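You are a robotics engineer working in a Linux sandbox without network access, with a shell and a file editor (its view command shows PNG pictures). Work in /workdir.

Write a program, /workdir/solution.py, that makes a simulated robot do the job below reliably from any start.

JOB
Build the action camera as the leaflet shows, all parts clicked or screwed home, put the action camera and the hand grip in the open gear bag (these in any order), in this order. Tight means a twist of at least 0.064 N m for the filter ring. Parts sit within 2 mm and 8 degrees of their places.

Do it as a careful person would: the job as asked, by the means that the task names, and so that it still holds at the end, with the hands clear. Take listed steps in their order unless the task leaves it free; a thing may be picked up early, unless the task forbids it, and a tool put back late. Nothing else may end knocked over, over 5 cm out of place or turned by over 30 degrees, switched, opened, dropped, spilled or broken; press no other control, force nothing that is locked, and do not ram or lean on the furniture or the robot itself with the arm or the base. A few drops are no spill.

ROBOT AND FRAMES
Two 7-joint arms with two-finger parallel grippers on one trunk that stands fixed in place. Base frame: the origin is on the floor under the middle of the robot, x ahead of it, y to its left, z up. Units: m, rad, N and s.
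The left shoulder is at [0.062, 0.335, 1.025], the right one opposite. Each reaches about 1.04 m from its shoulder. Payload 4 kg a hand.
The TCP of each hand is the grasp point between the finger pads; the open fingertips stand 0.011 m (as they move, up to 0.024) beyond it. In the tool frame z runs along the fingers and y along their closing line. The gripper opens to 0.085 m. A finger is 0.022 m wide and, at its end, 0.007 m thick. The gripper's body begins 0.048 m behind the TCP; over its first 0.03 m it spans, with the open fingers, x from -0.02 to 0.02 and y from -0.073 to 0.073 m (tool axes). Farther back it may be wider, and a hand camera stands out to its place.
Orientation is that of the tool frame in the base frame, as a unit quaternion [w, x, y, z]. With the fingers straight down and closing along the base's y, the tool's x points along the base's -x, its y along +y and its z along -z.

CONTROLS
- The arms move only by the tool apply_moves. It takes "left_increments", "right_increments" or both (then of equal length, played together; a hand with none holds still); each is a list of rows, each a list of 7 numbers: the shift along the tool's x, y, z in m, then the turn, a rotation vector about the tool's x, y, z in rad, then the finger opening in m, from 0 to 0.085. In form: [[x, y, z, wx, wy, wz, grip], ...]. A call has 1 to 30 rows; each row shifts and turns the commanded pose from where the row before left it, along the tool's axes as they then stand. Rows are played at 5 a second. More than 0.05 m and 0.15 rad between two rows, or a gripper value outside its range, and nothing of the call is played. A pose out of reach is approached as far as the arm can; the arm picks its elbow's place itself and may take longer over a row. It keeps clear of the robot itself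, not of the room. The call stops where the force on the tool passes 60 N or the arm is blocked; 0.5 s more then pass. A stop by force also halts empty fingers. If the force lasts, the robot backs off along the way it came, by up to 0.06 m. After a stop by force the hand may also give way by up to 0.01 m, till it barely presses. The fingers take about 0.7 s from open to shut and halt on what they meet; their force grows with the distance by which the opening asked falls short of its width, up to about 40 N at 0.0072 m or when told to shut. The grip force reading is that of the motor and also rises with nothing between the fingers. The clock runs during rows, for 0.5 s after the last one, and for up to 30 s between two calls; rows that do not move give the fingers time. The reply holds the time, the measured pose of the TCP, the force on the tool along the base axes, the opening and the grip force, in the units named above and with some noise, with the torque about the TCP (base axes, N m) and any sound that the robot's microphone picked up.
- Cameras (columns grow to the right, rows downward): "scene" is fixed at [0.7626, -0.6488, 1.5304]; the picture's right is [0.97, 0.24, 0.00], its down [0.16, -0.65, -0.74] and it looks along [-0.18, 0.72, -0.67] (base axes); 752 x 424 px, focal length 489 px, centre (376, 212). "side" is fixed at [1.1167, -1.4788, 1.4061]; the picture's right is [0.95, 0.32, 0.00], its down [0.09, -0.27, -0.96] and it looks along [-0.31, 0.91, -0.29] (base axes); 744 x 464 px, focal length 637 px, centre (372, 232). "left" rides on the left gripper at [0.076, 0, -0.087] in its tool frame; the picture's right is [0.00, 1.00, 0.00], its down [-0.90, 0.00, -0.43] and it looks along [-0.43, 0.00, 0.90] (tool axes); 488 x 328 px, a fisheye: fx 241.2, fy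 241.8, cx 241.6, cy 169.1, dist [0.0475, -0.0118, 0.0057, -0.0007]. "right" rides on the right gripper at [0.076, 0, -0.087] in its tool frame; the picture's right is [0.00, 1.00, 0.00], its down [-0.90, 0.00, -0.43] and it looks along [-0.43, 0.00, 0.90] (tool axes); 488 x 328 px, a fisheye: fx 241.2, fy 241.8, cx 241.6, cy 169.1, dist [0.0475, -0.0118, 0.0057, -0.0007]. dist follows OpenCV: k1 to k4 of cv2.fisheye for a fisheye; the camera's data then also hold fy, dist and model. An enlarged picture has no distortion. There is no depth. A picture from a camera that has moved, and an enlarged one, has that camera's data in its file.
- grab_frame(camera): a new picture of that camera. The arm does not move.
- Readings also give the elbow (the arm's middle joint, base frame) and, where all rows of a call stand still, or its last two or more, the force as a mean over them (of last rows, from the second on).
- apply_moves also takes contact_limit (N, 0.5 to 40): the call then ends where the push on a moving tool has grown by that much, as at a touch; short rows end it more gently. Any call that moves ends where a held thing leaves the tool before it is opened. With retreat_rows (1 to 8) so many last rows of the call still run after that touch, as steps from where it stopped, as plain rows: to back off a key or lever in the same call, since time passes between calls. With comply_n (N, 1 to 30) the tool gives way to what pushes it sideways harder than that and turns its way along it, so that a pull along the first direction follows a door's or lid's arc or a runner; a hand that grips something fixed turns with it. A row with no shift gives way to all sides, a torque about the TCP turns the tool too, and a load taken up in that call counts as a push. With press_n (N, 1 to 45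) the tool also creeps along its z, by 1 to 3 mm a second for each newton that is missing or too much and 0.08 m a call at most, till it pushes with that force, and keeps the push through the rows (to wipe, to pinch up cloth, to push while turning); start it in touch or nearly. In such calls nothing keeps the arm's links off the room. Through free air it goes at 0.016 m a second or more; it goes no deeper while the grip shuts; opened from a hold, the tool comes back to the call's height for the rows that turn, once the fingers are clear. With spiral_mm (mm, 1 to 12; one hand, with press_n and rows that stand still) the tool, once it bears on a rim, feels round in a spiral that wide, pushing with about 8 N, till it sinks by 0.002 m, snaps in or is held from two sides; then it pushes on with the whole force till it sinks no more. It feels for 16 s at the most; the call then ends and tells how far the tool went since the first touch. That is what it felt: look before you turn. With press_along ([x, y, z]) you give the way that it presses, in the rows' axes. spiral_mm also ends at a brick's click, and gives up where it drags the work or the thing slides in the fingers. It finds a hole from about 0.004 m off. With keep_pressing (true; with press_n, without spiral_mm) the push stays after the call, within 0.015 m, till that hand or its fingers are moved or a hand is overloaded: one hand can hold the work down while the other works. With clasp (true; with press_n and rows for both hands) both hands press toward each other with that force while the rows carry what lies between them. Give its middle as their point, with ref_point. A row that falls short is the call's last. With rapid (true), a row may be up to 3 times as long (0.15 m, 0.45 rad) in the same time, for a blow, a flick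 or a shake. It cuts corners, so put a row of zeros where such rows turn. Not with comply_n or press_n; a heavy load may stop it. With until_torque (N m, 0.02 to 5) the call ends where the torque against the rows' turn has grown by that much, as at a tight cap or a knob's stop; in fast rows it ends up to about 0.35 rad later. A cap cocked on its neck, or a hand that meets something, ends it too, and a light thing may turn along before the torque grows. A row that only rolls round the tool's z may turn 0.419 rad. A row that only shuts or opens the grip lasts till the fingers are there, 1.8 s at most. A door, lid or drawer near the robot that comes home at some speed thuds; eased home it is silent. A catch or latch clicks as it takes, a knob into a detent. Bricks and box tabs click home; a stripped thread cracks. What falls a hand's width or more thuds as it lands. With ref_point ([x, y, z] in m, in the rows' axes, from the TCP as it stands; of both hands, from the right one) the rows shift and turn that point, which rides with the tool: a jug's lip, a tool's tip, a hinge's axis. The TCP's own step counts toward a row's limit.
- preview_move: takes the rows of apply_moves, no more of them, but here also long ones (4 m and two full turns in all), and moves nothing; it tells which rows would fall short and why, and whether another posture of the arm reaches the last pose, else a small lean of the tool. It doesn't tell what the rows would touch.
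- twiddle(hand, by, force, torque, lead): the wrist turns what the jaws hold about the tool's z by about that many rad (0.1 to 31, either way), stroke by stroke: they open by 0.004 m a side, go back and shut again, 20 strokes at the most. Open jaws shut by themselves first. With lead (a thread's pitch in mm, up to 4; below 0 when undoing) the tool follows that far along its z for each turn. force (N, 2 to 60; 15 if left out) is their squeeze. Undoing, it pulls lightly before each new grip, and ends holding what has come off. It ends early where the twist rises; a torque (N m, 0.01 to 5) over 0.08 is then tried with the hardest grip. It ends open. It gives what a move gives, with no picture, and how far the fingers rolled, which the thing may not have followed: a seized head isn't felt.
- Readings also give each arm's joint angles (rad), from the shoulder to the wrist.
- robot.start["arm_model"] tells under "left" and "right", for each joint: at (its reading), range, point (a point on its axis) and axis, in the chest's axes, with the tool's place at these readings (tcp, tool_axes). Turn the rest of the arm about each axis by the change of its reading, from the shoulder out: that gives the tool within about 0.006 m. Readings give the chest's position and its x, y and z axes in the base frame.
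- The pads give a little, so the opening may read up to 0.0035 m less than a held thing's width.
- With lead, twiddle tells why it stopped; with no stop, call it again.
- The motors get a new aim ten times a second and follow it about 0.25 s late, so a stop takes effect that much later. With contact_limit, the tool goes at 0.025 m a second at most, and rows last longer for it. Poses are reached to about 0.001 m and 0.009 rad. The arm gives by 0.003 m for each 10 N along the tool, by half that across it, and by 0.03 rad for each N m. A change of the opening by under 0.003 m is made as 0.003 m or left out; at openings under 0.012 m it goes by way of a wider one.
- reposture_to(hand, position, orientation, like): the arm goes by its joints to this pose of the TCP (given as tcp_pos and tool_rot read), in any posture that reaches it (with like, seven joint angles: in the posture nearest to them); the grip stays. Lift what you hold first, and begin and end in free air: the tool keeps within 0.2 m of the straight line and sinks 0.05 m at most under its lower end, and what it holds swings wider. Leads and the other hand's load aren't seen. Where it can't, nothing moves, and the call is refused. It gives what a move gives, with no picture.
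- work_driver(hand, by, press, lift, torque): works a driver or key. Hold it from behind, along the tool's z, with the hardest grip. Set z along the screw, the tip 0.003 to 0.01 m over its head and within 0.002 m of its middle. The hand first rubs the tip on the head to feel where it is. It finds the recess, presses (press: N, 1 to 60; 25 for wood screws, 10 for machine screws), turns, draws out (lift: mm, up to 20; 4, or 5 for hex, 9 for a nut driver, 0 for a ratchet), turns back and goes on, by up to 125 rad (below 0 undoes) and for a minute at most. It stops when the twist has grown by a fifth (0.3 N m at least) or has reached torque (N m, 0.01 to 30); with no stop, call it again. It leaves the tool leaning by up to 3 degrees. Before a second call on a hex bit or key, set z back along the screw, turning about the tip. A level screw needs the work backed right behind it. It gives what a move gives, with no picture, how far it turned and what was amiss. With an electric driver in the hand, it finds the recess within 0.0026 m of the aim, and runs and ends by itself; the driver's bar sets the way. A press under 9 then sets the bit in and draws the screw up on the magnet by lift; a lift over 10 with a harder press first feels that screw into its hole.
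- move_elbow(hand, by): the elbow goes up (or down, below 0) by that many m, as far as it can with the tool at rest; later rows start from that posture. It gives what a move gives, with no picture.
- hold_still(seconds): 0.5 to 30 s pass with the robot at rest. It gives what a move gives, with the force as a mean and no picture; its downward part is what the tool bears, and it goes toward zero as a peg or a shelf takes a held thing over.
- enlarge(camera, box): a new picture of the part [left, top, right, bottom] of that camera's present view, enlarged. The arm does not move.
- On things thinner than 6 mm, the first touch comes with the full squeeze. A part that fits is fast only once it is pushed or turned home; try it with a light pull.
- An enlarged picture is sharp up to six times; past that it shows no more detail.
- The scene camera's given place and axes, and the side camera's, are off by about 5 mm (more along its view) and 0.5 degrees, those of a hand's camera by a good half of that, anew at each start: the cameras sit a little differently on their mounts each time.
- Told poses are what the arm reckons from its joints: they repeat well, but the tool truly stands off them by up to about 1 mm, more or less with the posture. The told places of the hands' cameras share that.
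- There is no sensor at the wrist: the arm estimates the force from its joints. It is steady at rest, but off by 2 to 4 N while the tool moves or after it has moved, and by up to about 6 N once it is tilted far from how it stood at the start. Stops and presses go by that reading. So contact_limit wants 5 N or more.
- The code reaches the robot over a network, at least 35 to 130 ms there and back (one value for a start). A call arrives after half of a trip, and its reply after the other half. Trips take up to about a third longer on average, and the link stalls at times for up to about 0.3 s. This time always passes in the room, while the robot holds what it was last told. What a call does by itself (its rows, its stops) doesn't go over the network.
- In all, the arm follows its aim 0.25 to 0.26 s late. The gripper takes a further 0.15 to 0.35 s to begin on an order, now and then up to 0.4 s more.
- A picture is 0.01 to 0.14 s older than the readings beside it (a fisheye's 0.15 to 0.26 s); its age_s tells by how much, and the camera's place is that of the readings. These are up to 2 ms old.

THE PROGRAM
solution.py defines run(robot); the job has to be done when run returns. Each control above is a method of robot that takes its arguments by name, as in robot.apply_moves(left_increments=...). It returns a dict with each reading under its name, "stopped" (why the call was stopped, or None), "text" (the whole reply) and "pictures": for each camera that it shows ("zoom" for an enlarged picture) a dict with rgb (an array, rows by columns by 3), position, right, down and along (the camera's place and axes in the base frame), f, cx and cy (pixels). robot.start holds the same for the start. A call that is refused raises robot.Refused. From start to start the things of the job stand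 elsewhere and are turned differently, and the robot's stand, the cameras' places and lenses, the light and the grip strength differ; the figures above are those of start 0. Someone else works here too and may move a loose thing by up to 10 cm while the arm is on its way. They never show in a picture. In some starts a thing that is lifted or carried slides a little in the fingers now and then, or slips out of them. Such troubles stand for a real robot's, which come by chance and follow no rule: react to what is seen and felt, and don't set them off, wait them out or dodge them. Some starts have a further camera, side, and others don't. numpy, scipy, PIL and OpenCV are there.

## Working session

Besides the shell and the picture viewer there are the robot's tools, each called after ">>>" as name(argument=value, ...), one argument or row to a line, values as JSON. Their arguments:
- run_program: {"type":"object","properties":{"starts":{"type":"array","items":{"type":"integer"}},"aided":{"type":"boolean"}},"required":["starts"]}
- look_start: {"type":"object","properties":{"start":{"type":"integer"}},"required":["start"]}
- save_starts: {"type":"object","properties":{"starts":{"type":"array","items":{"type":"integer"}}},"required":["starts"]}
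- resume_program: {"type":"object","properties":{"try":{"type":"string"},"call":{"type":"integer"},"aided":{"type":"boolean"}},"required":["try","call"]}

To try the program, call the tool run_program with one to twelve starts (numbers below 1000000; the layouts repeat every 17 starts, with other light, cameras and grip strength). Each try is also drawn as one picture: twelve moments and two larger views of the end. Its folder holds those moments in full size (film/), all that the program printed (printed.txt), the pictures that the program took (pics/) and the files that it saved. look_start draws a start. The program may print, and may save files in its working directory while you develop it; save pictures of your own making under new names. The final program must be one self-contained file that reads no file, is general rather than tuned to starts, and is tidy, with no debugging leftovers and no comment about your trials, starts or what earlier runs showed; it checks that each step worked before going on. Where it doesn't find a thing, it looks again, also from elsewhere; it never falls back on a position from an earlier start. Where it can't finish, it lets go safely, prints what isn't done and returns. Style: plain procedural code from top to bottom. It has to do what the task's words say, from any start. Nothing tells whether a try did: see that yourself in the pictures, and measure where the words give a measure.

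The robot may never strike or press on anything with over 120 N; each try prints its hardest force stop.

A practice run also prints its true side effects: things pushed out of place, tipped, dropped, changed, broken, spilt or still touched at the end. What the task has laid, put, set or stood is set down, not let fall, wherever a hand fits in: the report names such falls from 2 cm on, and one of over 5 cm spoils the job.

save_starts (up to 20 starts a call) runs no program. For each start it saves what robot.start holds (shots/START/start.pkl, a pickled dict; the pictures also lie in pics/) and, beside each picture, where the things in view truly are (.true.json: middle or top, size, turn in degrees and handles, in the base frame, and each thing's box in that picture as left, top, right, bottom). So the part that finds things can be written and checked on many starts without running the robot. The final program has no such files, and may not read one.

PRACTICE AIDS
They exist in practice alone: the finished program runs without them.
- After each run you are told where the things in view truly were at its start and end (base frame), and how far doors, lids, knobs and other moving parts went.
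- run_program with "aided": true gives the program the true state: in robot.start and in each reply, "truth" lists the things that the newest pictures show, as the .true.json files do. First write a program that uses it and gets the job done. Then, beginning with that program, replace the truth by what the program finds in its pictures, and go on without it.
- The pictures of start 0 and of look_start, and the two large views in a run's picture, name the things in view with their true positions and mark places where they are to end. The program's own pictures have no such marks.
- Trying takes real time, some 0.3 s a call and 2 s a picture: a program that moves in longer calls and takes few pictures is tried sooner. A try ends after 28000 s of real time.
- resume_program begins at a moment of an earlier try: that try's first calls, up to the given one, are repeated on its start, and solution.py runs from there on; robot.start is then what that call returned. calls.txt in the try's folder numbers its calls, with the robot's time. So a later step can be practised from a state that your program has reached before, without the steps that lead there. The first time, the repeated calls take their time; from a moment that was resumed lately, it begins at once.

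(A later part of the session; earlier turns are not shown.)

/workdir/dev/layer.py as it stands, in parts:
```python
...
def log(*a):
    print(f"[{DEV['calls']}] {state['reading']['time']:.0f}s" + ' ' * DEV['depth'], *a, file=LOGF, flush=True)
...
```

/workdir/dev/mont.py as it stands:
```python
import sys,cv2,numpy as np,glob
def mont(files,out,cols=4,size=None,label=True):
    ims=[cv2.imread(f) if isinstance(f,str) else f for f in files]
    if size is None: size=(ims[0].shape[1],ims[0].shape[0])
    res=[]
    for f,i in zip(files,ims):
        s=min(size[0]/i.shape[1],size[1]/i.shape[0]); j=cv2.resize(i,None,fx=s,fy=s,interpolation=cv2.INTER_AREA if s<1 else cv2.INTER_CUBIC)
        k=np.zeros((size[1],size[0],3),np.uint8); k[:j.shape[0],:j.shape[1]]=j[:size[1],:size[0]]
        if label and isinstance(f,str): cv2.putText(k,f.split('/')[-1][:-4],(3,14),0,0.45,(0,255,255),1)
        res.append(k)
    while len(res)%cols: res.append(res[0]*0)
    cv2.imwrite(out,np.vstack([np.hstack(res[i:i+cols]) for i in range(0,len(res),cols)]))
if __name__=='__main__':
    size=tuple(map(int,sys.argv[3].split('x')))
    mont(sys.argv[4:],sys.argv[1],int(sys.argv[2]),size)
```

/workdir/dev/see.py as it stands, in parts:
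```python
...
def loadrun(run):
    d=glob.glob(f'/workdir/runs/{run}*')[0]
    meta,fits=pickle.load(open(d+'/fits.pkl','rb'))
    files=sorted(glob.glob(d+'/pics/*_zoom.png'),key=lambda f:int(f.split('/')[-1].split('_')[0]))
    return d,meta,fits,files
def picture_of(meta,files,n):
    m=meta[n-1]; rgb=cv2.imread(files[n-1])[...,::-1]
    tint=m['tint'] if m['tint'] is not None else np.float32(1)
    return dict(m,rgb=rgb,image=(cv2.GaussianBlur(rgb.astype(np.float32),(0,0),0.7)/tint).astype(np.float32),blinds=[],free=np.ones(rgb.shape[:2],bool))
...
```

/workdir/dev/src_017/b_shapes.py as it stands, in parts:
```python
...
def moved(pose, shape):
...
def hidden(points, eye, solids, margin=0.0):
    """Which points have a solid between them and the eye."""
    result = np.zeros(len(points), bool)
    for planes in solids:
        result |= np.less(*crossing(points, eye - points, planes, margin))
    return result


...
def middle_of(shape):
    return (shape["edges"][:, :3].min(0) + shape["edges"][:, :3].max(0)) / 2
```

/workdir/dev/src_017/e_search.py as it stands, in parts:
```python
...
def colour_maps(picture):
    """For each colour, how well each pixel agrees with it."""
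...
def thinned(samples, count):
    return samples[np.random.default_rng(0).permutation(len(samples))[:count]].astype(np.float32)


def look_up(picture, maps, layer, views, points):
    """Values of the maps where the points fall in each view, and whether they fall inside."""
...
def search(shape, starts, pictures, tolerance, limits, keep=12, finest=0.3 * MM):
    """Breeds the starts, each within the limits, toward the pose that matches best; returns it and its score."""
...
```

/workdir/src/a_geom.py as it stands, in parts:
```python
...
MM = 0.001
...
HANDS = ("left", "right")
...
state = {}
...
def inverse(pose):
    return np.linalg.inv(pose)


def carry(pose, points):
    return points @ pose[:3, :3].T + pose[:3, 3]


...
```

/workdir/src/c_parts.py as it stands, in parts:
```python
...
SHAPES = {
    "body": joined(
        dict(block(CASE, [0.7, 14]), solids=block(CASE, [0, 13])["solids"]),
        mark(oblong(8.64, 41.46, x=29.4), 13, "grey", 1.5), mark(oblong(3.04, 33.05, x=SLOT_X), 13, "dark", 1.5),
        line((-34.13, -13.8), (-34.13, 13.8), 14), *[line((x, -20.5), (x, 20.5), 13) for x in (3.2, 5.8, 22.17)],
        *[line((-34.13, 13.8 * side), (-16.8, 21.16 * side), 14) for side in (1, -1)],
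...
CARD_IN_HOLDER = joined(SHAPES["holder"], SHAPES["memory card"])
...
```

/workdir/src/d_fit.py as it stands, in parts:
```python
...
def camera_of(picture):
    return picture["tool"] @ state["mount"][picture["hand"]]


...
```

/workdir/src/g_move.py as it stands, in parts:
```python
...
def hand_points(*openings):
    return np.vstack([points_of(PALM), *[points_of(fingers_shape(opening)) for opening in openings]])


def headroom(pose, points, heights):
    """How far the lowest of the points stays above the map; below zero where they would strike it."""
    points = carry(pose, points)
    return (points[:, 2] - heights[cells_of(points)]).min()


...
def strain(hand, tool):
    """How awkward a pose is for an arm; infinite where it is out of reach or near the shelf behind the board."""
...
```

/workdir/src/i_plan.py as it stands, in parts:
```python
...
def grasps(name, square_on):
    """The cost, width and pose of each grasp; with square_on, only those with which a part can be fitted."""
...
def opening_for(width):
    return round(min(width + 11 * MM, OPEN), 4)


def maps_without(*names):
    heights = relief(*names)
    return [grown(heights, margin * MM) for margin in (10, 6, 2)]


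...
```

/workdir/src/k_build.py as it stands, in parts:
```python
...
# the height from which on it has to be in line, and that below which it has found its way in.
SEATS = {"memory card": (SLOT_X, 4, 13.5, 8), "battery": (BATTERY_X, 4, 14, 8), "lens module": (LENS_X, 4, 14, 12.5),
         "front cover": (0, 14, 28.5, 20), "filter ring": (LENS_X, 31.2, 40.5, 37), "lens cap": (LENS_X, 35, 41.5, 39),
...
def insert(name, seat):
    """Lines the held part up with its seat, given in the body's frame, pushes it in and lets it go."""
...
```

View /tmp/v.png

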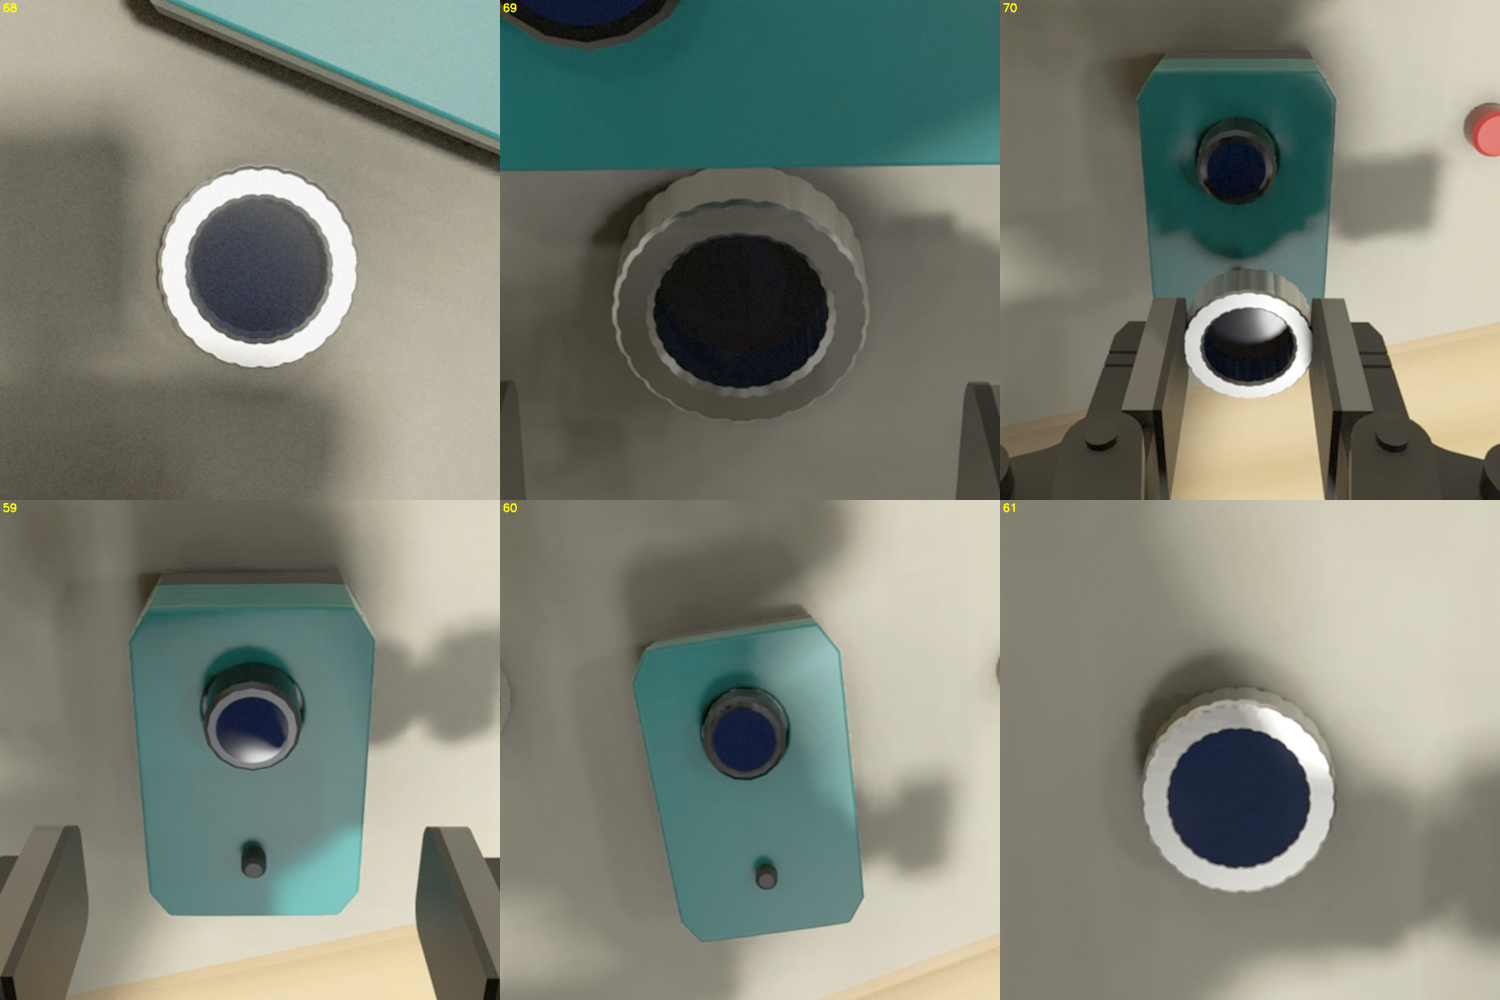

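```bash
cd /workdir; for s in 74 76; do grep -A2000 'INJECT memory' runs/020_start$s/log.txt | sed '/> insert memory card.*zzz/q' | sed '/> fit battery/q' | grep 'INJECT\|locate memory\|> pick\|set_down\|MISHAP\|measure memory\|measure_grip' | uniq -f3 | sed 's/^\[\([0-9]*\)\] [0-9]*s */\1 /; s/memory card/card/; s/ [0-9.]*s$//' | cut -c1-150; echo; done
```

```text
97 INJECT card 5 20 <617.1,10.9,769.6 y107.7 t0.2>
99 MISHAP the card slipped out of the fingers
119 locate card =  <618.5,3.2,750.1 y175.1 t90.0> true [0.625, -0.006, 0.75] 7.0 90 [0.87, 0.87, 0.87, 0.73]
126 locate card =  <618.3,3.5,750.1 y43.1 t90.0> true [0.625, -0.006, 0.75] 7.0 90 [0.86, 0.87, 0.87, 0.72]
126 > pick card right 0.032 <-25.8,0.0,0.0 y0.0 t57.3>
130 measure card pic38 = True <618.8,3.9,749.0 y116.7 t89.8> d=[ 0.49  0.41 -1.14] [0.78]
136 > set_down <640.0,-146.0,750.1 y90.0 t90.0>
137 INJECT card 18 35 <668.8,-72.3,792.4 y12.9 t48.5>
139 MISHAP the card slipped out of the fingers
161 locate card =  <638.5,-52.4,743.8 y120.5 t38.2> true [0.69, -0.079, 0.755] 150.0 64 [0.23, 0.32, 0.9, 0.82]
170 locate card =  <651.4,-37.9,741.0 y30.0 t2.8> true [0.69, -0.079, 0.755] 150.0 64 [0.85, 0.54, 0.87, 0.7]
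172 > pick body right 0.048 <0.0,0.0,24.5 y-0.0 t0.0>
182 > set_down <626.0,-92.0,749.0 y30.0 t0.0>
184 measure_grip pic52 = True d=[-0.84  0.02  0.29] r=[ 0.08 -0.05  0.19] [0.8, 0.8]
211 locate card =  <699.2,-84.2,749.7 y149.7 t61.7> true [0.69, -0.079, 0.755] 150.0 64 [0.65, 0.94, 0.93, 0.93]
211 > pick card right 0.032 <-22.4,0.0,31.0 y180.0 t34.4>
213 measure card pic61 = True <699.7,-83.4,749.8 y149.4 t61.9> d=[0.53 0.79 0.11] [0.9]
219 > set_down <530.0,-28.0,749.0 y120.0 t0.0>
221 measure_grip pic62 = True d=[-1.16 -0.03  0.45] r=[-0.18  2.12  0.22] [0.39, 0.86]
227 measure card pic63 = False <530.7,-27.9,748.8 y120.2 t0.2> d=[0. 0. 0.] [0.26]
235 locate card =  <530.4,-28.4,750.7 y69.6 t90.0> true [0.524, -0.018, 0.75] 17.0 90 [0.87, 0.88, 0.89, 0.78]
242 locate card =  <530.6,-28.2,750.6 y141.4 t90.0> true [0.524, -0.018, 0.75] 17.0 90 [0.76, 0.76, 0.87, 0.8]
249 locate card =  <530.8,-28.3,750.3 y45.0 t90.0> true [0.524, -0.018, 0.75] 17.0 90 [0.76, 0.76, 0.86, 0.83]
249 > pick card left 0.024 <-26.3,12.3,12.0 y57.3 t90.0>
252 measure card pic73 = True <530.8,-28.6,750.2 y50.5 t90.0> d=[ 0.01 -0.31 -0.11] [0.82]
258 > set_down <504.4,-12.0,750.1 y150.0 t90.0>
260 measure_grip pic74 = True d=[ 1.86  0.42 10.96] r=[ 0.1  26.66 -0.12] [0.67, 0.74]
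266 measure card pic75 = True <503.0,-16.6,750.2 y70.1 t90.0> d=[-1.27 -5.03  0.38] [0.81]
274 locate card =  <501.7,-17.5,750.3 y-106.9 t90.0> true [0.491, -0.011, 0.75] 16.0 90 [0.74, 0.74, 0.86, 0.77]
281 locate card =  <501.8,-16.1,750.3 y-109.1 t90.0> true [0.491, -0.011, 0.75] 16.0 90 [0.83, 0.83, 0.73, 0.77]
281 > pick card right 0.032 <-22.4,0.0,31.0 y-0.0 t34.4>
283 measure card pic82 = True <501.5,-17.1,749.5 y157.4 t89.7> d=[-0.32 -0.98 -0.79] [0.83]
289 MISHAP the fingers missed the card
310 locate card =  <504.1,-17.0,750.7 y-105.8 t90.0> true [0.493, -0.011, 0.75] 16.0 90 [0.74, 0.74, 0.86, 0.77]
317 locate card =  <504.3,-15.7,750.6 y-77.0 t90.0> true [0.493, -0.011, 0.75] 16.0 90 [0.83, 0.84, 0.74, 0.76]
317 > pick card right 0.032 <-22.4,0.0,31.0 y-0.0 t34.4>
319 measure card pic94 = True <504.3,-16.7,749.5 y149.2 t89.7> d=[-0.01 -1.04 -1.14] [0.82]
325 > set_down <528.0,-28.0,749.0 y120.0 t0.0>
327 measure_grip pic95 = True d=[-1.97  0.33  5.7 ] r=[ 0.09  4.14 -0.13] [0.67, 0.85]
333 measure card pic96 = False <528.3,-27.6,742.7 y119.9 t0.3> d=[0. 0. 0.] [0.42]
341 locate card =  <528.5,-27.8,750.3 y90.3 t90.0> true [0.522, -0.018, 0.75] 47.0 90 [0.88, 0.88, 0.86, 0.77]
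347 locate card =  <528.1,-28.9,750.4 y-116.9 t90.0> true [0.522, -0.018, 0.75] 47.0 90 [0.76, 0.76, 0.86, 0.77]
354 locate card =  <528.3,-28.8,750.2 y56.5 t90.0> true [0.522, -0.018, 0.75] 47.0 90 [0.76, 0.76, 0.86, 0.82]
354 > pick card right 0.032 <-25.8,0.0,0.0 y0.0 t57.3>
358 measure card pic106 = True <530.0,-27.6,750.8 y-60.2 t89.6> d=[1.71 1.18 0.66] [0.76]
365 > set_down <652.0,-26.0,750.1 y90.0 t90.0>
367 measure_grip pic107 = True d=[-0.14  0.13  0.07] r=[ 0.27  0.52 -0.47] [0.72, 0.56]
372 measure card pic108 = True <652.6,-25.0,750.1 y-86.4 t89.7> d=[ 0.63  0.93 -1.05] [0.81]
379 locate card =  <652.2,-24.8,750.1 y-55.1 t90.0> true [0.652, -0.014, 0.75] 16.0 90 [0.87, 0.87, 0.87, 0.67]
386 locate card =  <652.8,-24.9,750.3 y108.6 t90.0> true [0.652, -0.014, 0.75] 16.0 90 [0.88, 0.88, 0.87, 0.68]
386 > pick card left 0.032 <-24.4,0.0,27.6 y180.0 t45.8>
391 measure card pic115 = True <652.5,-26.3,750.0 y113.8 t90.0> d=[-0.28 -1.48 -0.32] [0.84]
397 > set_down <530.0,-28.0,749.0 y30.0 t0.0>
399 measure_grip pic116 = True d=[-0.9   0.02  0.22] r=[-0.03  0.26  0.04] [0.79, 0.8]
405 measure card pic117 = False <529.8,-28.3,748.9 y30.1 t0.0> d=[0. 0. 0.] [0.13]
412 locate card =  <529.2,-29.4,749.3 y53.8 t89.8> true [0.518, -0.035, 0.75] -165.0 90 [0.7, 0.64, 0.72, 0.75]
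421 locate card =  <528.5,-29.2,749.6 y109.3 t90.0> true [0.518, -0.035, 0.75] -165.0 90 [0.79, 0.77, 0.72, 0.76]
428 locate card =  <529.2,-29.1,749.1 y-133.4 t89.8> true [0.518, -0.035, 0.75] -165.0 90 [0.78, 0.75, 0.72, 0.76]
428 > pick card left 0.032 <-24.4,0.0,27.6 y180.0 t45.8>
431 measure card pic127 = True <528.9,-29.2,749.8 y-126.5 t90.0> d=[-0.31 -0.1   0.71] [0.82]
437 > set_down <528.0,-28.0,749.0 y30.0 t0.0>
439 measure_grip pic128 = True d=[-0.58 -0.16 -0.03] r=[ 0.22  0.56 -0.29] [0.74, 0.76]
445 measure card pic129 = True <528.3,-28.9,749.3 y29.9 t0.1> d=[ 0.59 -0.67  0.  ] [0.87]
447 locate card =  <528.1,-28.6,749.0 y29.8 t0.1> true [0.528, -0.028, 0.761] -150.0 0 [0.72]
447 > pick card right 0.002 <0.0,0.0,37.4 y90.0 t0.0>
451 measure card pic131 = True <527.9,-27.8,748.5 y29.8 t0.1> d=[-0.14  0.81 -0.5 ] [0.92]
458 measure_grip pic132 = True d=[-0.41 -0.04 -0.04] r=[-0.    0.01  0.01] [0.98, 0.89]
461 measure_grip pic133 = True d=[ 0.02  0.06 -0.1 ] r=[-0.07 -0.11 -0.02] [0.96, 0.87]
471 measure_grip pic134 = True d=[-0.   -0.06  0.03] r=[ 0.02 -0.01  0.01] [0.98, 0.87]

69 INJECT card 9 13 <602.5,-118.8,774.7 y120.3 t0.2>
71 MISHAP the card slipped out of the fingers
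91 locate card =  <584.6,-109.1,751.0 y-38.0 t90.0> true [0.573, -0.115, 0.75] -147.0 90 [0.86, 0.87, 0.73, 0.75]
98 locate card =  <584.4,-109.3,751.1 y-12.5 t90.0> true [0.573, -0.115, 0.75] -147.0 90 [0.86, 0.87, 0.73, 0.75]
100 > pick body right 0.048 <0.0,0.0,24.5 y-0.0 t0.0>
110 > set_down <536.0,2.0,749.0 y30.0 t0.0>
111 INJECT body 6 17 <595.3,-36.5,769.8 y-25.1 t0.1>
113 MISHAP the body slipped out of the fingers
128 > pick body right 0.074 <0.0,0.0,18.2 y90.0 t0.0>
138 > set_down <536.0,2.0,749.0 y-90.0 t0.0>
140 measure_grip pic40 = True d=[0.38 0.06 0.39] r=[-0.05  0.06  0.08] [0.83, 0.83]
152 locate card =  <583.8,-109.7,750.2 y52.7 t90.0> true [0.573, -0.115, 0.75] -156.0 90 [0.72, 0.72, 0.88, 0.7]
158 locate card =  <583.4,-109.8,750.1 y81.7 t90.0> true [0.573, -0.115, 0.75] -156.0 90 [0.73, 0.73, 0.88, 0.71]
167 > pick hand grip left 0.034 <0.0,0.0,103.4 y-60.0 t0.0>
174 > set_down <618.0,148.0,740.0 y30.0 t0.0>
176 measure_grip pic52 = True d=[-0.86  0.44  0.07] r=[-0.26 -0.11  0.  ] [0.58, 0.58]
189 locate card =  <584.6,-109.3,751.0 y-140.3 t90.0> true [0.573, -0.115, 0.75] -156.0 90 [0.85, 0.87, 0.71, 0.75]
189 > pick card left 0.032 <-24.4,0.0,27.6 y180.0 t45.8>
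192 measure card pic57 = True <584.6,-109.0,750.3 y-131.0 t90.0> d=[-0.04  0.29 -0.71] [0.75]
198 > set_down <582.0,-82.0,749.0 y30.0 t0.0>
200 measure_grip pic58 = True d=[-0.45 -0.01  0.02] r=[ 0.03  0.29 -0.05] [0.81, 0.81]
207 measure card pic59 = True <582.2,-81.7,749.1 y29.9 t0.1> d=[-0.43  0.13 -0.3 ] [0.9]
214 locate card =  <582.7,-82.0,749.5 y29.8 t0.1> true [0.582, -0.082, 0.761] -150.0 0 [0.62, 0.62, 0.92, 0.97]
214 > pick card right 0.002 <0.0,0.0,37.4 y-90.0 t0.0>
218 measure card pic63 = True <581.9,-83.1,749.5 y29.8 t0.0> d=[-0.81 -1.02  0.04] [0.96]
224 INJECT card 3 14 <570.2,-63.1,773.7 y43.2 t0.1>
226 MISHAP the card slipped out of the fingers
246 locate card =  <571.7,-61.8,750.3 y138.2 t90.0> true [0.58, -0.053, 0.75] -156.0 90 [0.88, 0.88, 0.86, 0.77]
253 locate card =  <571.9,-61.8,750.5 y-107.6 t90.0> true [0.58, -0.053, 0.75] -156.0 90 [0.88, 0.88, 0.86, 0.78]
253 > pick card right 0.024 <-26.3,12.3,12.0 y57.3 t90.0>
258 measure card pic75 = True <571.3,-61.8,750.0 y-23.7 t90.0> d=[-0.67 -0.04 -0.59] [0.83]
264 > set_down <594.4,-76.0,750.1 y-150.0 t90.0>
267 measure_grip pic76 = True d=[ 0.05 -0.12  0.23] r=[-0.11 -0.38  0.3 ] [0.8, 0.65]
273 measure card pic77 = True <594.8,-76.5,750.0 y-157.3 t89.9> d=[ 0.5  -0.8   0.02] [0.83]
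282 locate card =  <595.8,-75.6,750.7 y-99.0 t90.0> true [0.584, -0.082, 0.75] 33.0 90 [0.73, 0.73, 0.74, 0.73]
289 locate card =  <595.7,-76.5,750.6 y-118.3 t90.0> true [0.584, -0.082, 0.75] 33.0 90 [0.85, 0.85, 0.71, 0.72]
289 > pick card left 0.032 <-24.4,0.0,27.6 y180.0 t45.8>
291 measure card pic84 = True <595.8,-76.0,750.6 y3.4 t90.0> d=[ 0.05  0.52 -0.06] [0.78]
297 > set_down <588.0,-78.0,749.0 y30.0 t0.0>
299 measure_grip pic85 = True d=[-0.82  0.09 -0.15] r=[-0.11  0.29  0.13] [0.77, 0.79]
305 measure card pic86 = False <587.6,-78.0,749.2 y30.2 t0.2> d=[0. 0. 0.] [0.13]
312 locate card =  <586.4,-79.2,750.6 y24.5 t90.0> true [0.575, -0.085, 0.75] 24.0 90 [0.88, 0.88, 0.68, 0.75]
319 locate card =  <586.5,-79.0,750.6 y-96.3 t90.0> true [0.575, -0.085, 0.75] 24.0 90 [0.82, 0.83, 0.74, 0.72]
326 locate card =  <586.3,-79.3,750.8 y-58.3 t90.0> true [0.575, -0.085, 0.75] 24.0 90 [0.84, 0.84, 0.73, 0.72]
326 > pick card left 0.032 <-24.4,0.0,27.6 y180.0 t45.8>
329 measure card pic96 = True <586.3,-78.6,750.1 y-115.8 t90.0> d=[-0.05  0.68 -0.71] [0.76]
335 > set_down <586.0,-80.0,749.0 y30.0 t0.0>
337 measure_grip pic97 = True d=[-0.41  0.01 -0.02] r=[-0.01  0.38  0.01] [0.79, 0.82]
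343 measure card pic98 = False <585.4,-80.4,749.3 y30.2 t0.2> d=[0. 0. 0.] [0.13]
350 locate card =  <584.6,-81.3,751.1 y26.2 t90.0> true [0.574, -0.087, 0.75] -156.0 90 [0.87, 0.88, 0.68, 0.74]
357 locate card =  <584.7,-81.5,750.9 y138.5 t90.0> true [0.574, -0.087, 0.75] -156.0 90 [0.82, 0.83, 0.7, 0.73]
364 locate card =  <584.7,-81.3,750.6 y58.4 t90.0> true [0.574, -0.087, 0.75] -156.0 90 [0.82, 0.82, 0.67, 0.73]
364 > pick card left 0.032 <24.4,0.0,27.6 y-0.0 t45.8>
367 measure card pic108 = True <584.7,-80.9,750.0 y103.2 t90.0> d=[-0.03  0.41 -0.56] [0.76]
373 > set_down <584.0,-82.0,749.0 y-150.0 t0.0>
375 measure_grip pic109 = True d=[-0.49 -0.15 -0.47] r=[ 0.09  0.43 -0.15] [0.76, 0.77]
382 measure card pic110 = False <583.9,-82.0,749.6 y-149.9 t0.2> d=[0. 0. 0.] [0.27]
389 locate card =  <585.3,-81.8,750.6 y-99.9 t90.0> true [0.595, -0.075, 0.75] -149.0 90 [0.87, 0.88, 0.8, 0.71]
396 locate card =  <585.6,-81.7,749.7 y-40.4 t89.9> true [0.595, -0.075, 0.75] -149.0 90 [0.88, 0.88, 0.89, 0.67]
403 locate card =  <585.8,-81.9,750.1 y-41.6 t89.9> true [0.595, -0.075, 0.75] -149.0 90 [0.88, 0.88, 0.89, 0.68]
403 > pick card left 0.032 <-25.8,0.0,0.0 y0.0 t57.3>
405 measure card pic120 = True <585.7,-80.8,750.0 y-154.1 t89.7> d=[-0.04  1.01 -0.11] [0.75]
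411 > set_down <584.0,-70.0,750.1 y-90.0 t90.0>
414 measure_grip pic121 = True d=[ 0.11 -0.03 -0.46] r=[-0.   0.2 -0. ] [0.85, 0.61]
420 measure card pic122 = True <584.8,-70.3,749.9 y88.6 t89.7> d=[ 1.03  0.19 -0.49] [0.84]
420 MISHAP the card can't be got at
442 locate card =  <584.2,-69.7,750.2 y165.4 t90.0> true [0.583, -0.082, 0.75] -158.0 90 [0.84, 0.85, 0.88, 0.69]
449 locate card =  <584.4,-70.4,750.3 y-66.7 t90.0> true [0.583, -0.082, 0.75] -158.0 90 [0.88, 0.88, 0.88, 0.7]
449 > pick card right 0.032 <-24.4,0.0,27.6 y-0.0 t45.8>
453 measure card pic134 = True <583.6,-69.9,750.0 y-98.4 t89.9> d=[-0.81  0.51 -0.28] [0.77]
459 > set_down <586.0,-78.0,749.0 y-60.0 t0.0>
461 measure_grip pic135 = True d=[-0.07 -0.12 -0.08] r=[-0.07  0.24  0.15] [0.92, 0.92]
467 measure card pic136 = False <586.3,-78.0,749.1 y-59.9 t0.3> d=[0. 0. 0.] [0.13]
475 locate card =  <588.1,-79.1,750.6 y-169.0 t90.0> true [0.593, -0.089, 0.75] -158.0 90 [0.88, 0.89, 0.85, 0.68]
482 locate card =  <588.1,-79.5,750.4 y149.9 t90.0> true [0.593, -0.089, 0.75] -158.0 90 [0.87, 0.87, 0.72, 0.72]
489 locate card =  <588.1,-79.3,750.4 y151.4 t90.0> true [0.593, -0.089, 0.75] -158.0 90 [0.87, 0.87, 0.75, 0.72]
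489 > pick card right 0.032 <-25.8,0.0,24.0 y-0.0 t57.3>
493 measure card pic146 = True <587.4,-79.6,750.0 y-72.3 t89.8> d=[-0.72 -0.34 -0.48] [0.78]
499 > set_down <586.0,-78.0,749.0 y-60.0 t0.0>
501 measure_grip pic147 = True d=[ 4.13  0.51 12.05] r=[ 0.07 26.22 -0.02] [0.44, 0.88]
507 measure card pic148 = False <586.2,-78.2,741.4 y-60.0 t0.1> d=[0. 0. 0.] [0.21]
515 locate card =  <582.9,-70.1,750.0 y-81.9 t89.2> true [0.588, -0.08, 0.75] -158.0 90 [0.89, 0.87, 0.85, 0.71]
522 locate card =  <583.2,-70.3,750.2 y-32.8 t90.0> true [0.588, -0.08, 0.75] -158.0 90 [0.87, 0.87, 0.76, 0.71]
529 locate card =  <583.1,-70.3,750.5 y156.7 t90.0> true [0.588, -0.08, 0.75] -158.0 90 [0.87, 0.87, 0.76, 0.72]
529 > pick card right 0.032 <-24.4,0.0,27.6 y180.0 t45.8>
533 measure card pic158 = True <582.3,-69.7,750.3 y-139.4 t90.0> d=[-0.85  0.63 -0.2 ] [0.8]
538 MISHAP the fingers missed the card
558 locate card =  <669.3,-93.0,751.3 y126.0 t90.0> true [0.674, -0.103, 0.75] -158.0 90 [0.85, 0.86, 0.83, 0.76]
565 locate card =  <668.7,-92.9,751.0 y129.1 t90.0> true [0.674, -0.103, 0.75] -158.0 90 [0.86, 0.87, 0.81, 0.75]
565 > pick card right 0.032 <-25.8,0.0,24.0 y-0.0 t57.3>
570 measure card pic170 = True <667.7,-93.6,749.7 y-71.1 t89.9> d=[-0.91 -0.71 -1.3 ] [0.78]
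576 > set_down <588.0,-78.0,749.0 y-60.0 t0.0>
578 measure_grip pic171 = True d=[-0.43 -0.09 -0.01] r=[-0.04  0.49  0.13] [0.85, 0.87]
584 measure card pic172 = False <587.6,-77.7,748.8 y-60.1 t0.4> d=[0. 0. 0.] [0.28]
592 locate card =  <589.3,-78.3,751.3 y-65.8 t87.8> true [0.595, -0.089, 0.75] -157.0 90 [0.89, 0.88, 0.78, 0.83]
599 locate card =  <589.6,-78.9,750.5 y156.2 t90.0> true [0.595, -0.089, 0.75] -157.0 90 [0.88, 0.88, 0.77, 0.72]
606 locate card =  <589.5,-78.7,750.3 y155.9 t90.0> true [0.595, -0.089, 0.75] -157.0 90 [0.87, 0.87, 0.75, 0.71]
606 > pick card right 0.032 <-25.8,0.0,24.0 y-0.0 t57.3>
610 measure card pic182 = True <588.5,-79.0,749.7 y-58.7 t89.8> d=[-1.   -0.38 -0.57] [0.77]
616 > set_down <588.0,-78.0,749.0 y-60.0 t0.0>
618 measure_grip pic183 = True d=[ 4.44  0.64 12.65] r=[ 0.1  26.42 -0.05] [0.83, 0.89]
625 measure card pic184 = False <588.1,-78.3,740.8 y-60.1 t0.2> d=[0. 0. 0.] [0.22]
633 locate card =  <584.5,-69.8,749.7 y-66.6 t88.8> true [0.59, -0.08, 0.75] -158.0 90 [0.89, 0.88, 0.77, 0.7]
640 locate card =  <584.9,-70.0,750.5 y166.8 t90.0> true [0.59, -0.08, 0.75] -158.0 90 [0.87, 0.87, 0.72, 0.7]
647 locate card =  <585.0,-69.9,750.5 y162.7 t90.0> true [0.59, -0.08, 0.75] -158.0 90 [0.87, 0.87, 0.72, 0.72]
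647 > pick card right 0.032 <-24.4,0.0,27.6 y180.0 t45.8>
652 measure card pic194 = True <583.9,-69.3,750.5 y-127.5 t90.0> d=[-1.06  0.59  0.02] [0.8]
658 > set_down <588.0,-78.0,749.0 y90.0 t0.0>
661 measure_grip pic195 = True d=[-0.15  0.1   0.33] r=[-0.12  0.13  0.14] [0.82, 0.76]
667 measure card pic196 = True <587.8,-78.1,749.1 y90.3 t0.0> d=[-0.45  0.44  0.07] [0.87]
669 locate card =  <588.5,-77.9,749.0 y90.4 t0.0> true [0.588, -0.078, 0.761] -90.0 0 [0.87]
669 > pick card right 0.002 <0.0,0.0,37.4 y-90.0 t0.0>
671 measure card pic198 = True <588.1,-78.4,748.8 y90.5 t0.1> d=[-0.47 -0.46 -0.25] [0.92]
678 measure_grip pic199 = True d=[-0.79 -0.03 -0.06] r=[ 0.03 -0.02  0.01] [0.98, 0.94]
681 measure_grip pic200 = True d=[ 0.04 -0.01  0.05] r=[ 0.02 -0.01  0.03] [0.97, 0.85]
```

```bash
cd /workdir/dev; cat > hue1.py <<'E'
import sys,glob,collections
sys.argv+=['']*3
exec(open('/workdir/dev/see.py').read().split("if __name__")[0])
def hue(shape,pose,pic,blinds):
    paint=thinned(shape['paint'],200); cam=camera_of(pic)
    paint=paint[~hidden(carry(pose,paint[:,:3]),cam[:3,3],[*blinds,*moved(pose,shape)['solids']],-0.3*MM)]
    view=(inverse(cam)@pose)[None].astype(np.float32)
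    a,w,_=look_up(pic,colour_maps(pic),lambda x,y:paint[:,6].astype(np.int32),view,paint[:,:3])
    return (a*w).sum()/max(w.sum(),1)
names={len(s['edges']):n for n,s in SHAPES.items()}; names[len(CARD_IN_HOLDER['edges'])]='card+holder'
TR={'body':'action camera','battery':'camera battery','card+holder':'memory card'}
out=collections.defaultdict(list)
for d in sorted(glob.glob('/workdir/runs/020_*')+glob.glob('/workdir/runs/019_*')):
    d,meta,fits,files=loadrun(d.split('/')[-1])
    for f in fits:
        if f['by']!='resting_pose' or f['share']<0.45: continue
        pic=picture_of(meta,files,f['n']); state['mount']={pic['hand']:f['mount']}
        n=names.get(len(f['shape']['edges']),'body+')
        t=pic['truth'].get(TR.get(n.rstrip('+'),n))
        off=np.linalg.norm(carry(f['pose'],middle_of(f['shape']))[:2]-t['centre'][:2]) if t else 0
        out[n,off>0.008].append((round(float(hue(f['shape'],f['pose'],pic,f['blinds'])),2),round(float(f['share']),2),d[-11:],f['n']))
for k,v in sorted(out.items()):
    v.sort(); print(k,len(v),'low',v[:3],'median',v[len(v)//2][0],'max',v[-1][0])
E
python3 hue1.py
```

```text
('battery', np.False_) 65 low [(0.57, 0.88, '020_start69', 59), (0.58, 0.84, '020_start69', 56), (0.67, 0.82, '019_start52', 80)] median 0.88 max 0.97
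('battery', np.True_) 2 low [(0.0, 0.5, '020_start77', 41), (0.0, 0.6, '019_start56', 22)] median 0.0 max 0.0
('board', False) 34 low [(0.77, 0.88, '020_start74', 156), (0.77, 0.88, '020_start74', 157), (0.8, 0.65, '020_start70', 84)] median 0.87 max 0.89
('body', np.False_) 130 low [(0.53, 0.9, '019_start61', 24), (0.57, 0.87, '020_start75', 13), (0.57, 0.89, '019_start61', 58)] median 0.84 max 0.97
('body+', np.False_) 160 low [(0.17, 0.56, '020_start70', 58), (0.23, 0.53, '020_start70', 55), (0.27, 0.65, '019_start56', 42)] median 0.77 max 0.94
('body+', np.True_) 24 low [(0.37, 0.83, '019_start56', 135), (0.38, 0.84, '019_start56', 132), (0.39, 0.84, '019_start56', 110)] median 0.78 max 0.96
('card+holder', np.False_) 41 low [(0.23, 0.6, '019_start66', 81), (0.24, 0.61, '019_start66', 44), (0.24, 0.61, '019_start66', 66)] median 0.31 max 0.59
('filter ring', np.False_) 21 low [(0.39, 0.83, '019_start64', 57), (0.41, 0.71, '020_start69', 95), (0.45, 0.83, '020_start79', 87)] median 0.56 max 0.88
('hand grip', np.False_) 56 low [(0.46, 0.62, '019_start63', 119), (0.47, 0.62, '019_start63', 119), (0.5, 0.67, '019_start64', 106)] median 0.63 max 0.84
('lens cap', np.False_) 12 low [(0.81, 0.89, '020_start74', 191), (0.83, 0.92, '020_start69', 125), (0.88, 0.92, '020_start70', 124)] median 0.93 max 0.97
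('lens module', np.False_) 21 low [(0.25, 0.73, '019_start56', 36), (0.25, 0.75, '020_start70', 32), (0.27, 0.86, '019_start56', 31)] median 0.64 max 0.87
('memory card', np.False_) 121 low [(0.28, 0.93, '019_start57', 34), (0.3, 0.86, '020_start80', 32), (0.3, 0.87, '019_start64', 28)] median 0.93 max 1.0
('memory card', np.True_) 17 low [(0.0, 0.64, '019_start53', 36), (0.0, 0.8, '019_start53', 31), (0.0, 0.86, '019_start61', 74)] median 0.26 max 0.45
('shutter cap', np.False_) 9 low [(0.83, 0.93, '020_start75', 71), (0.87, 0.87, '020_start79', 121), (0.87, 0.92, '020_start73', 136)] median 0.9 max 1.0
```

```bash
cd /workdir/dev; cat > st.py <<'E'
import sys,glob,pickle,time
sys.path.insert(0,'/workdir/dev')
exec(open('/workdir/dev/see.py').read().split("if __name__")[0].replace('[a-f]_','[a-l]_'))
np.set_printoptions(precision=3,suppress=True,linewidth=200)
def at(run,n):
    d,meta,fits,files=loadrun(run); state.update(meta[n-1]['state']); return meta,fits,files
E
grep -n 'pic' ../runs/020_start75/log.txt | tail -1 | cut -c1-100; python3 - <<'E'
exec(open('/workdir/dev/st.py').read())
meta,fits,files=at('020_start75',150)
name='hand grip'; print({n:p[:3,3] for n,p in state['at'].items()}); print(state['at'][name])
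maps=maps_without(name)
for hand in HANDS:
    for c,w,g in grasps(name,False):
        t=state['at'][name]@g
        if strain(hand,t)<np.inf: print(hand,round(np.arccos(-g[2,2]),2),round(strain(hand,t),1),t[:3,2],[round(headroom(t,hand_points(w,opening_for(w)),m),3) for m in maps])
E
python3 see.py 020_start75 3 500 148 149 150
```

```text
324:[534] 1166s  find_part hand grip [pic140,pic141,pic142,pic143] = [<535.3,0.5,759.3 y163.2 t88.7>
{'board': array([ 0.403, -0.048,  0.74 ]), 'leaflet': array([ 0.574, -0.116,  0.74 ]), 'bag': array([0.714, 0.185, 0.74 ]), 'holder': array([0.446, 0.081, 0.75 ]), 'body': array([0.719, 0.189, 0.741]), 'hand grip': array([0.534, 0.002, 0.757])}
[[-0.697  0.651  0.301  0.534]
 [ 0.227 -0.197  0.954  0.002]
 [ 0.68   0.733 -0.011  0.757]
 [ 0.     0.     0.     1.   ]]
left 0.6 1.0 [-0.091 -0.843 -0.531] [np.float64(-0.074), np.float64(-0.071), np.float64(-0.058)]
left 0.8 0.8 [-0.01  -0.735 -0.678] [np.float64(-0.039), np.float64(-0.032), np.float64(-0.025)]
left 0.6 1.0 [-0.37  -0.755 -0.542] [np.float64(-0.096), np.float64(-0.095), np.float64(-0.095)]
left 0.8 0.7 [-0.364 -0.624 -0.692] [np.float64(-0.084), np.float64(-0.079), np.float64(-0.075)]
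left 1.0 0.5 [-0.344 -0.467 -0.814] [np.float64(-0.078), np.float64(-0.069), np.float64(-0.062)]
left 1.57 0.2 [-0.215  0.057 -0.975] [np.float64(-0.066), np.float64(-0.059), np.float64(-0.052)]
left 2.35 1.6 [ 0.058  0.711 -0.701] [np.float64(-0.048), np.float64(-0.041), np.float64(-0.034)]
left 2.35 0.7 [ 0.409  0.6   -0.687] [np.float64(-0.029), np.float64(-0.022), np.float64(-0.015)]
left 0.6 1.2 [-0.37  -0.755 -0.542] [np.float64(-0.096), np.float64(-0.093), np.float64(-0.091)]
left 0.8 0.9 [-0.364 -0.624 -0.692] [np.float64(-0.084), np.float64(-0.079), np.float64(-0.075)]
left 2.35 1.5 [ 0.058  0.711 -0.701] [np.float64(-0.048), np.float64(-0.041), np.float64(-0.034)]
left 1.0 0.6 [-0.344 -0.467 -0.814] [np.float64(-0.078), np.float64(-0.069), np.float64(-0.062)]
left 1.57 0.2 [-0.215  0.057 -0.975] [np.float64(-0.066), np.float64(-0.059), np.float64(-0.052)]
right 1.57 0.9 [ 0.697 -0.227 -0.68 ] [np.float64(-0.012), np.float64(-0.011), np.float64(-0.011)]
right 1.57 0.1 [ 0.278 -0.098 -0.956] [np.float64(-0.034), np.float64(-0.027), np.float64(-0.02)]
right 1.57 1.1 [-0.215  0.057 -0.975] [np.float64(-0.066), np.float64(-0.059), np.float64(-0.052)]
right 2.35 1.1 [-0.252  0.81  -0.529] [np.float64(-0.11), np.float64(-0.103), np.float64(-0.096)]
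right 2.35 1.2 [-0.252  0.81  -0.529] [np.float64(-0.11), np.float64(-0.103), np.float64(-0.096)]
```

View /tmp/v.png

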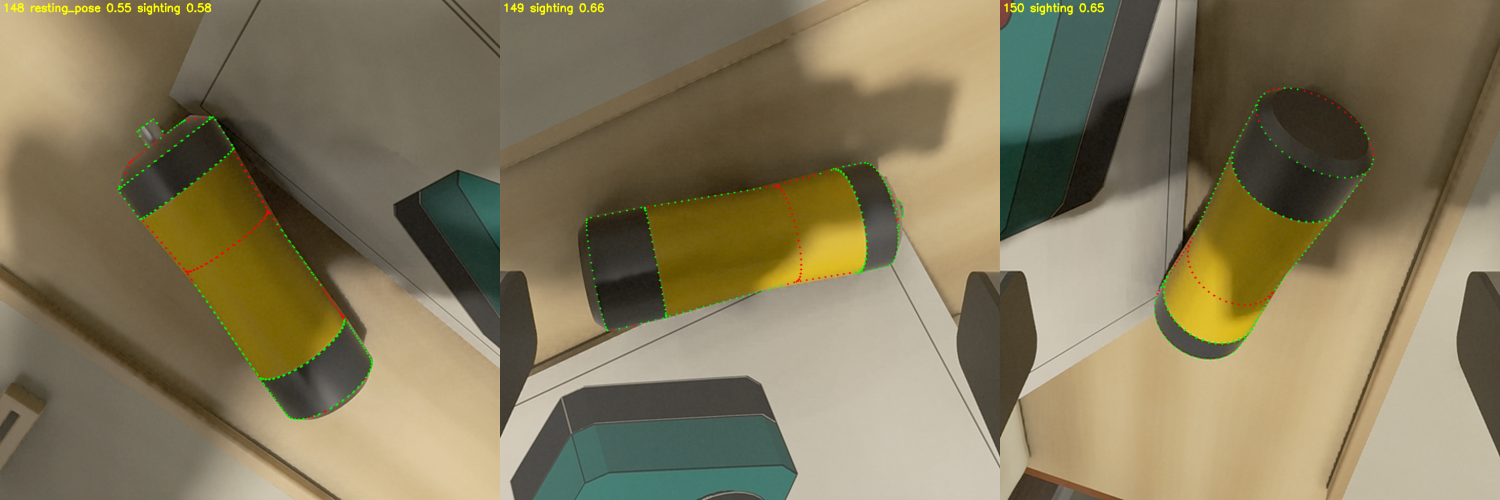

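```bash
cd /workdir; python3 - <<'E'
import glob,re,collections
D=collections.defaultdict(list)
for f in glob.glob('runs/01[7-9]_*/log.txt')+glob.glob('runs/020_*/log.txt'):
    for l in open(f):
        m=re.search(r'gap_of ([a-z ]+) = ([-\d.]+) +\[(.*)\]',l)
        if m:
            s=eval('['+m.group(3)+']'); D[m.group(1)].append((max(s[2:]),max(s[:2]),float(m.group(2)),f[5:16]))
for k,v in D.items():
    v.sort(); print(k,len(v),v[:4],'| body min',min(x[1] for x in v))
E
grep -h 'measure_grip' runs/020_*/log.txt | grep -c False; grep -h "isn't\|doesn't\|met some\|fell short" runs/01[89]_*/printed.txt runs/020_*/printed.txt | sort | uniq -c | sort -rn | head -20
```

```text
memory card 40 [(0.46, 0.82, -0.218, '019_start63'), (0.53, 0.81, 0.242, '019_start56'), (0.6, 0.85, -0.206, '018_start51'), (0.69, 0.8, -0.097, '020_start73')] | body min 0.77
battery 38 [(0.91, 0.8, 0.146, '018_start40'), (0.93, 0.93, 0.362, '017_start35'), (0.94, 0.75, 0.261, '020_start76'), (0.95, 0.95, 0.277, '017_start37')] | body min 0.64
lens module 58 [(0.69, 0.58, 2.881, '018_start42'), (0.7, 0.53, 3.266, '017_start37'), (0.7, 0.59, -0.166, '018_start42'), (0.72, 0.56, 3.788, '018_start40')] | body min 0.5
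front cover 54 [(0.55, 0.79, 1.983, '018_start50'), (0.73, 0.72, 0.715, '018_start55'), (0.74, 0.65, 0.272, '018_start54'), (0.76, 0.63, 1.466, '018_start54')] | body min 0.63
filter ring 179 [(0.74, 0.71, 0.321, '018_start42'), (0.74, 0.74, 3.921, '019_start63'), (0.75, 0.71, 4.317, '018_start55'), (0.76, 0.88, -0.413, '017_start39')] | body min 0.47
lens cap 48 [(0.79, 0.77, -0.438, '019_start63'), (0.79, 0.78, 0.911, '019_start56'), (0.81, 0.75, 0.874, '019_start63'), (0.82, 0.69, 0.904, '018_start55')] | body min 0.68
shutter cap 50 [(0.76, 0.7, 0.014, '018_start40'), (0.76, 0.7, 0.827, '018_start46'), (0.76, 0.74, 0.063, '019_start63'), (0.76, 0.79, -0.101, '018_start54')] | body min 0.68
1
     22 memory card: the memory card isn't to be seen
      9 memory card: the memory card isn't where it was seen
      7 shutter cap: the shutter cap isn't where it was seen
      7 hand grip: the hand grip isn't to be seen
      7 body: the body isn't to be seen in the fingers
      5 lens module: the lens module isn't where it was seen
      5 filter ring: the filter ring doesn't go in
      2 lens module: the body isn't where it was seen
      1 the body isn't to be seen in the fingers
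      1 memory card: the memory card isn't in its place
```

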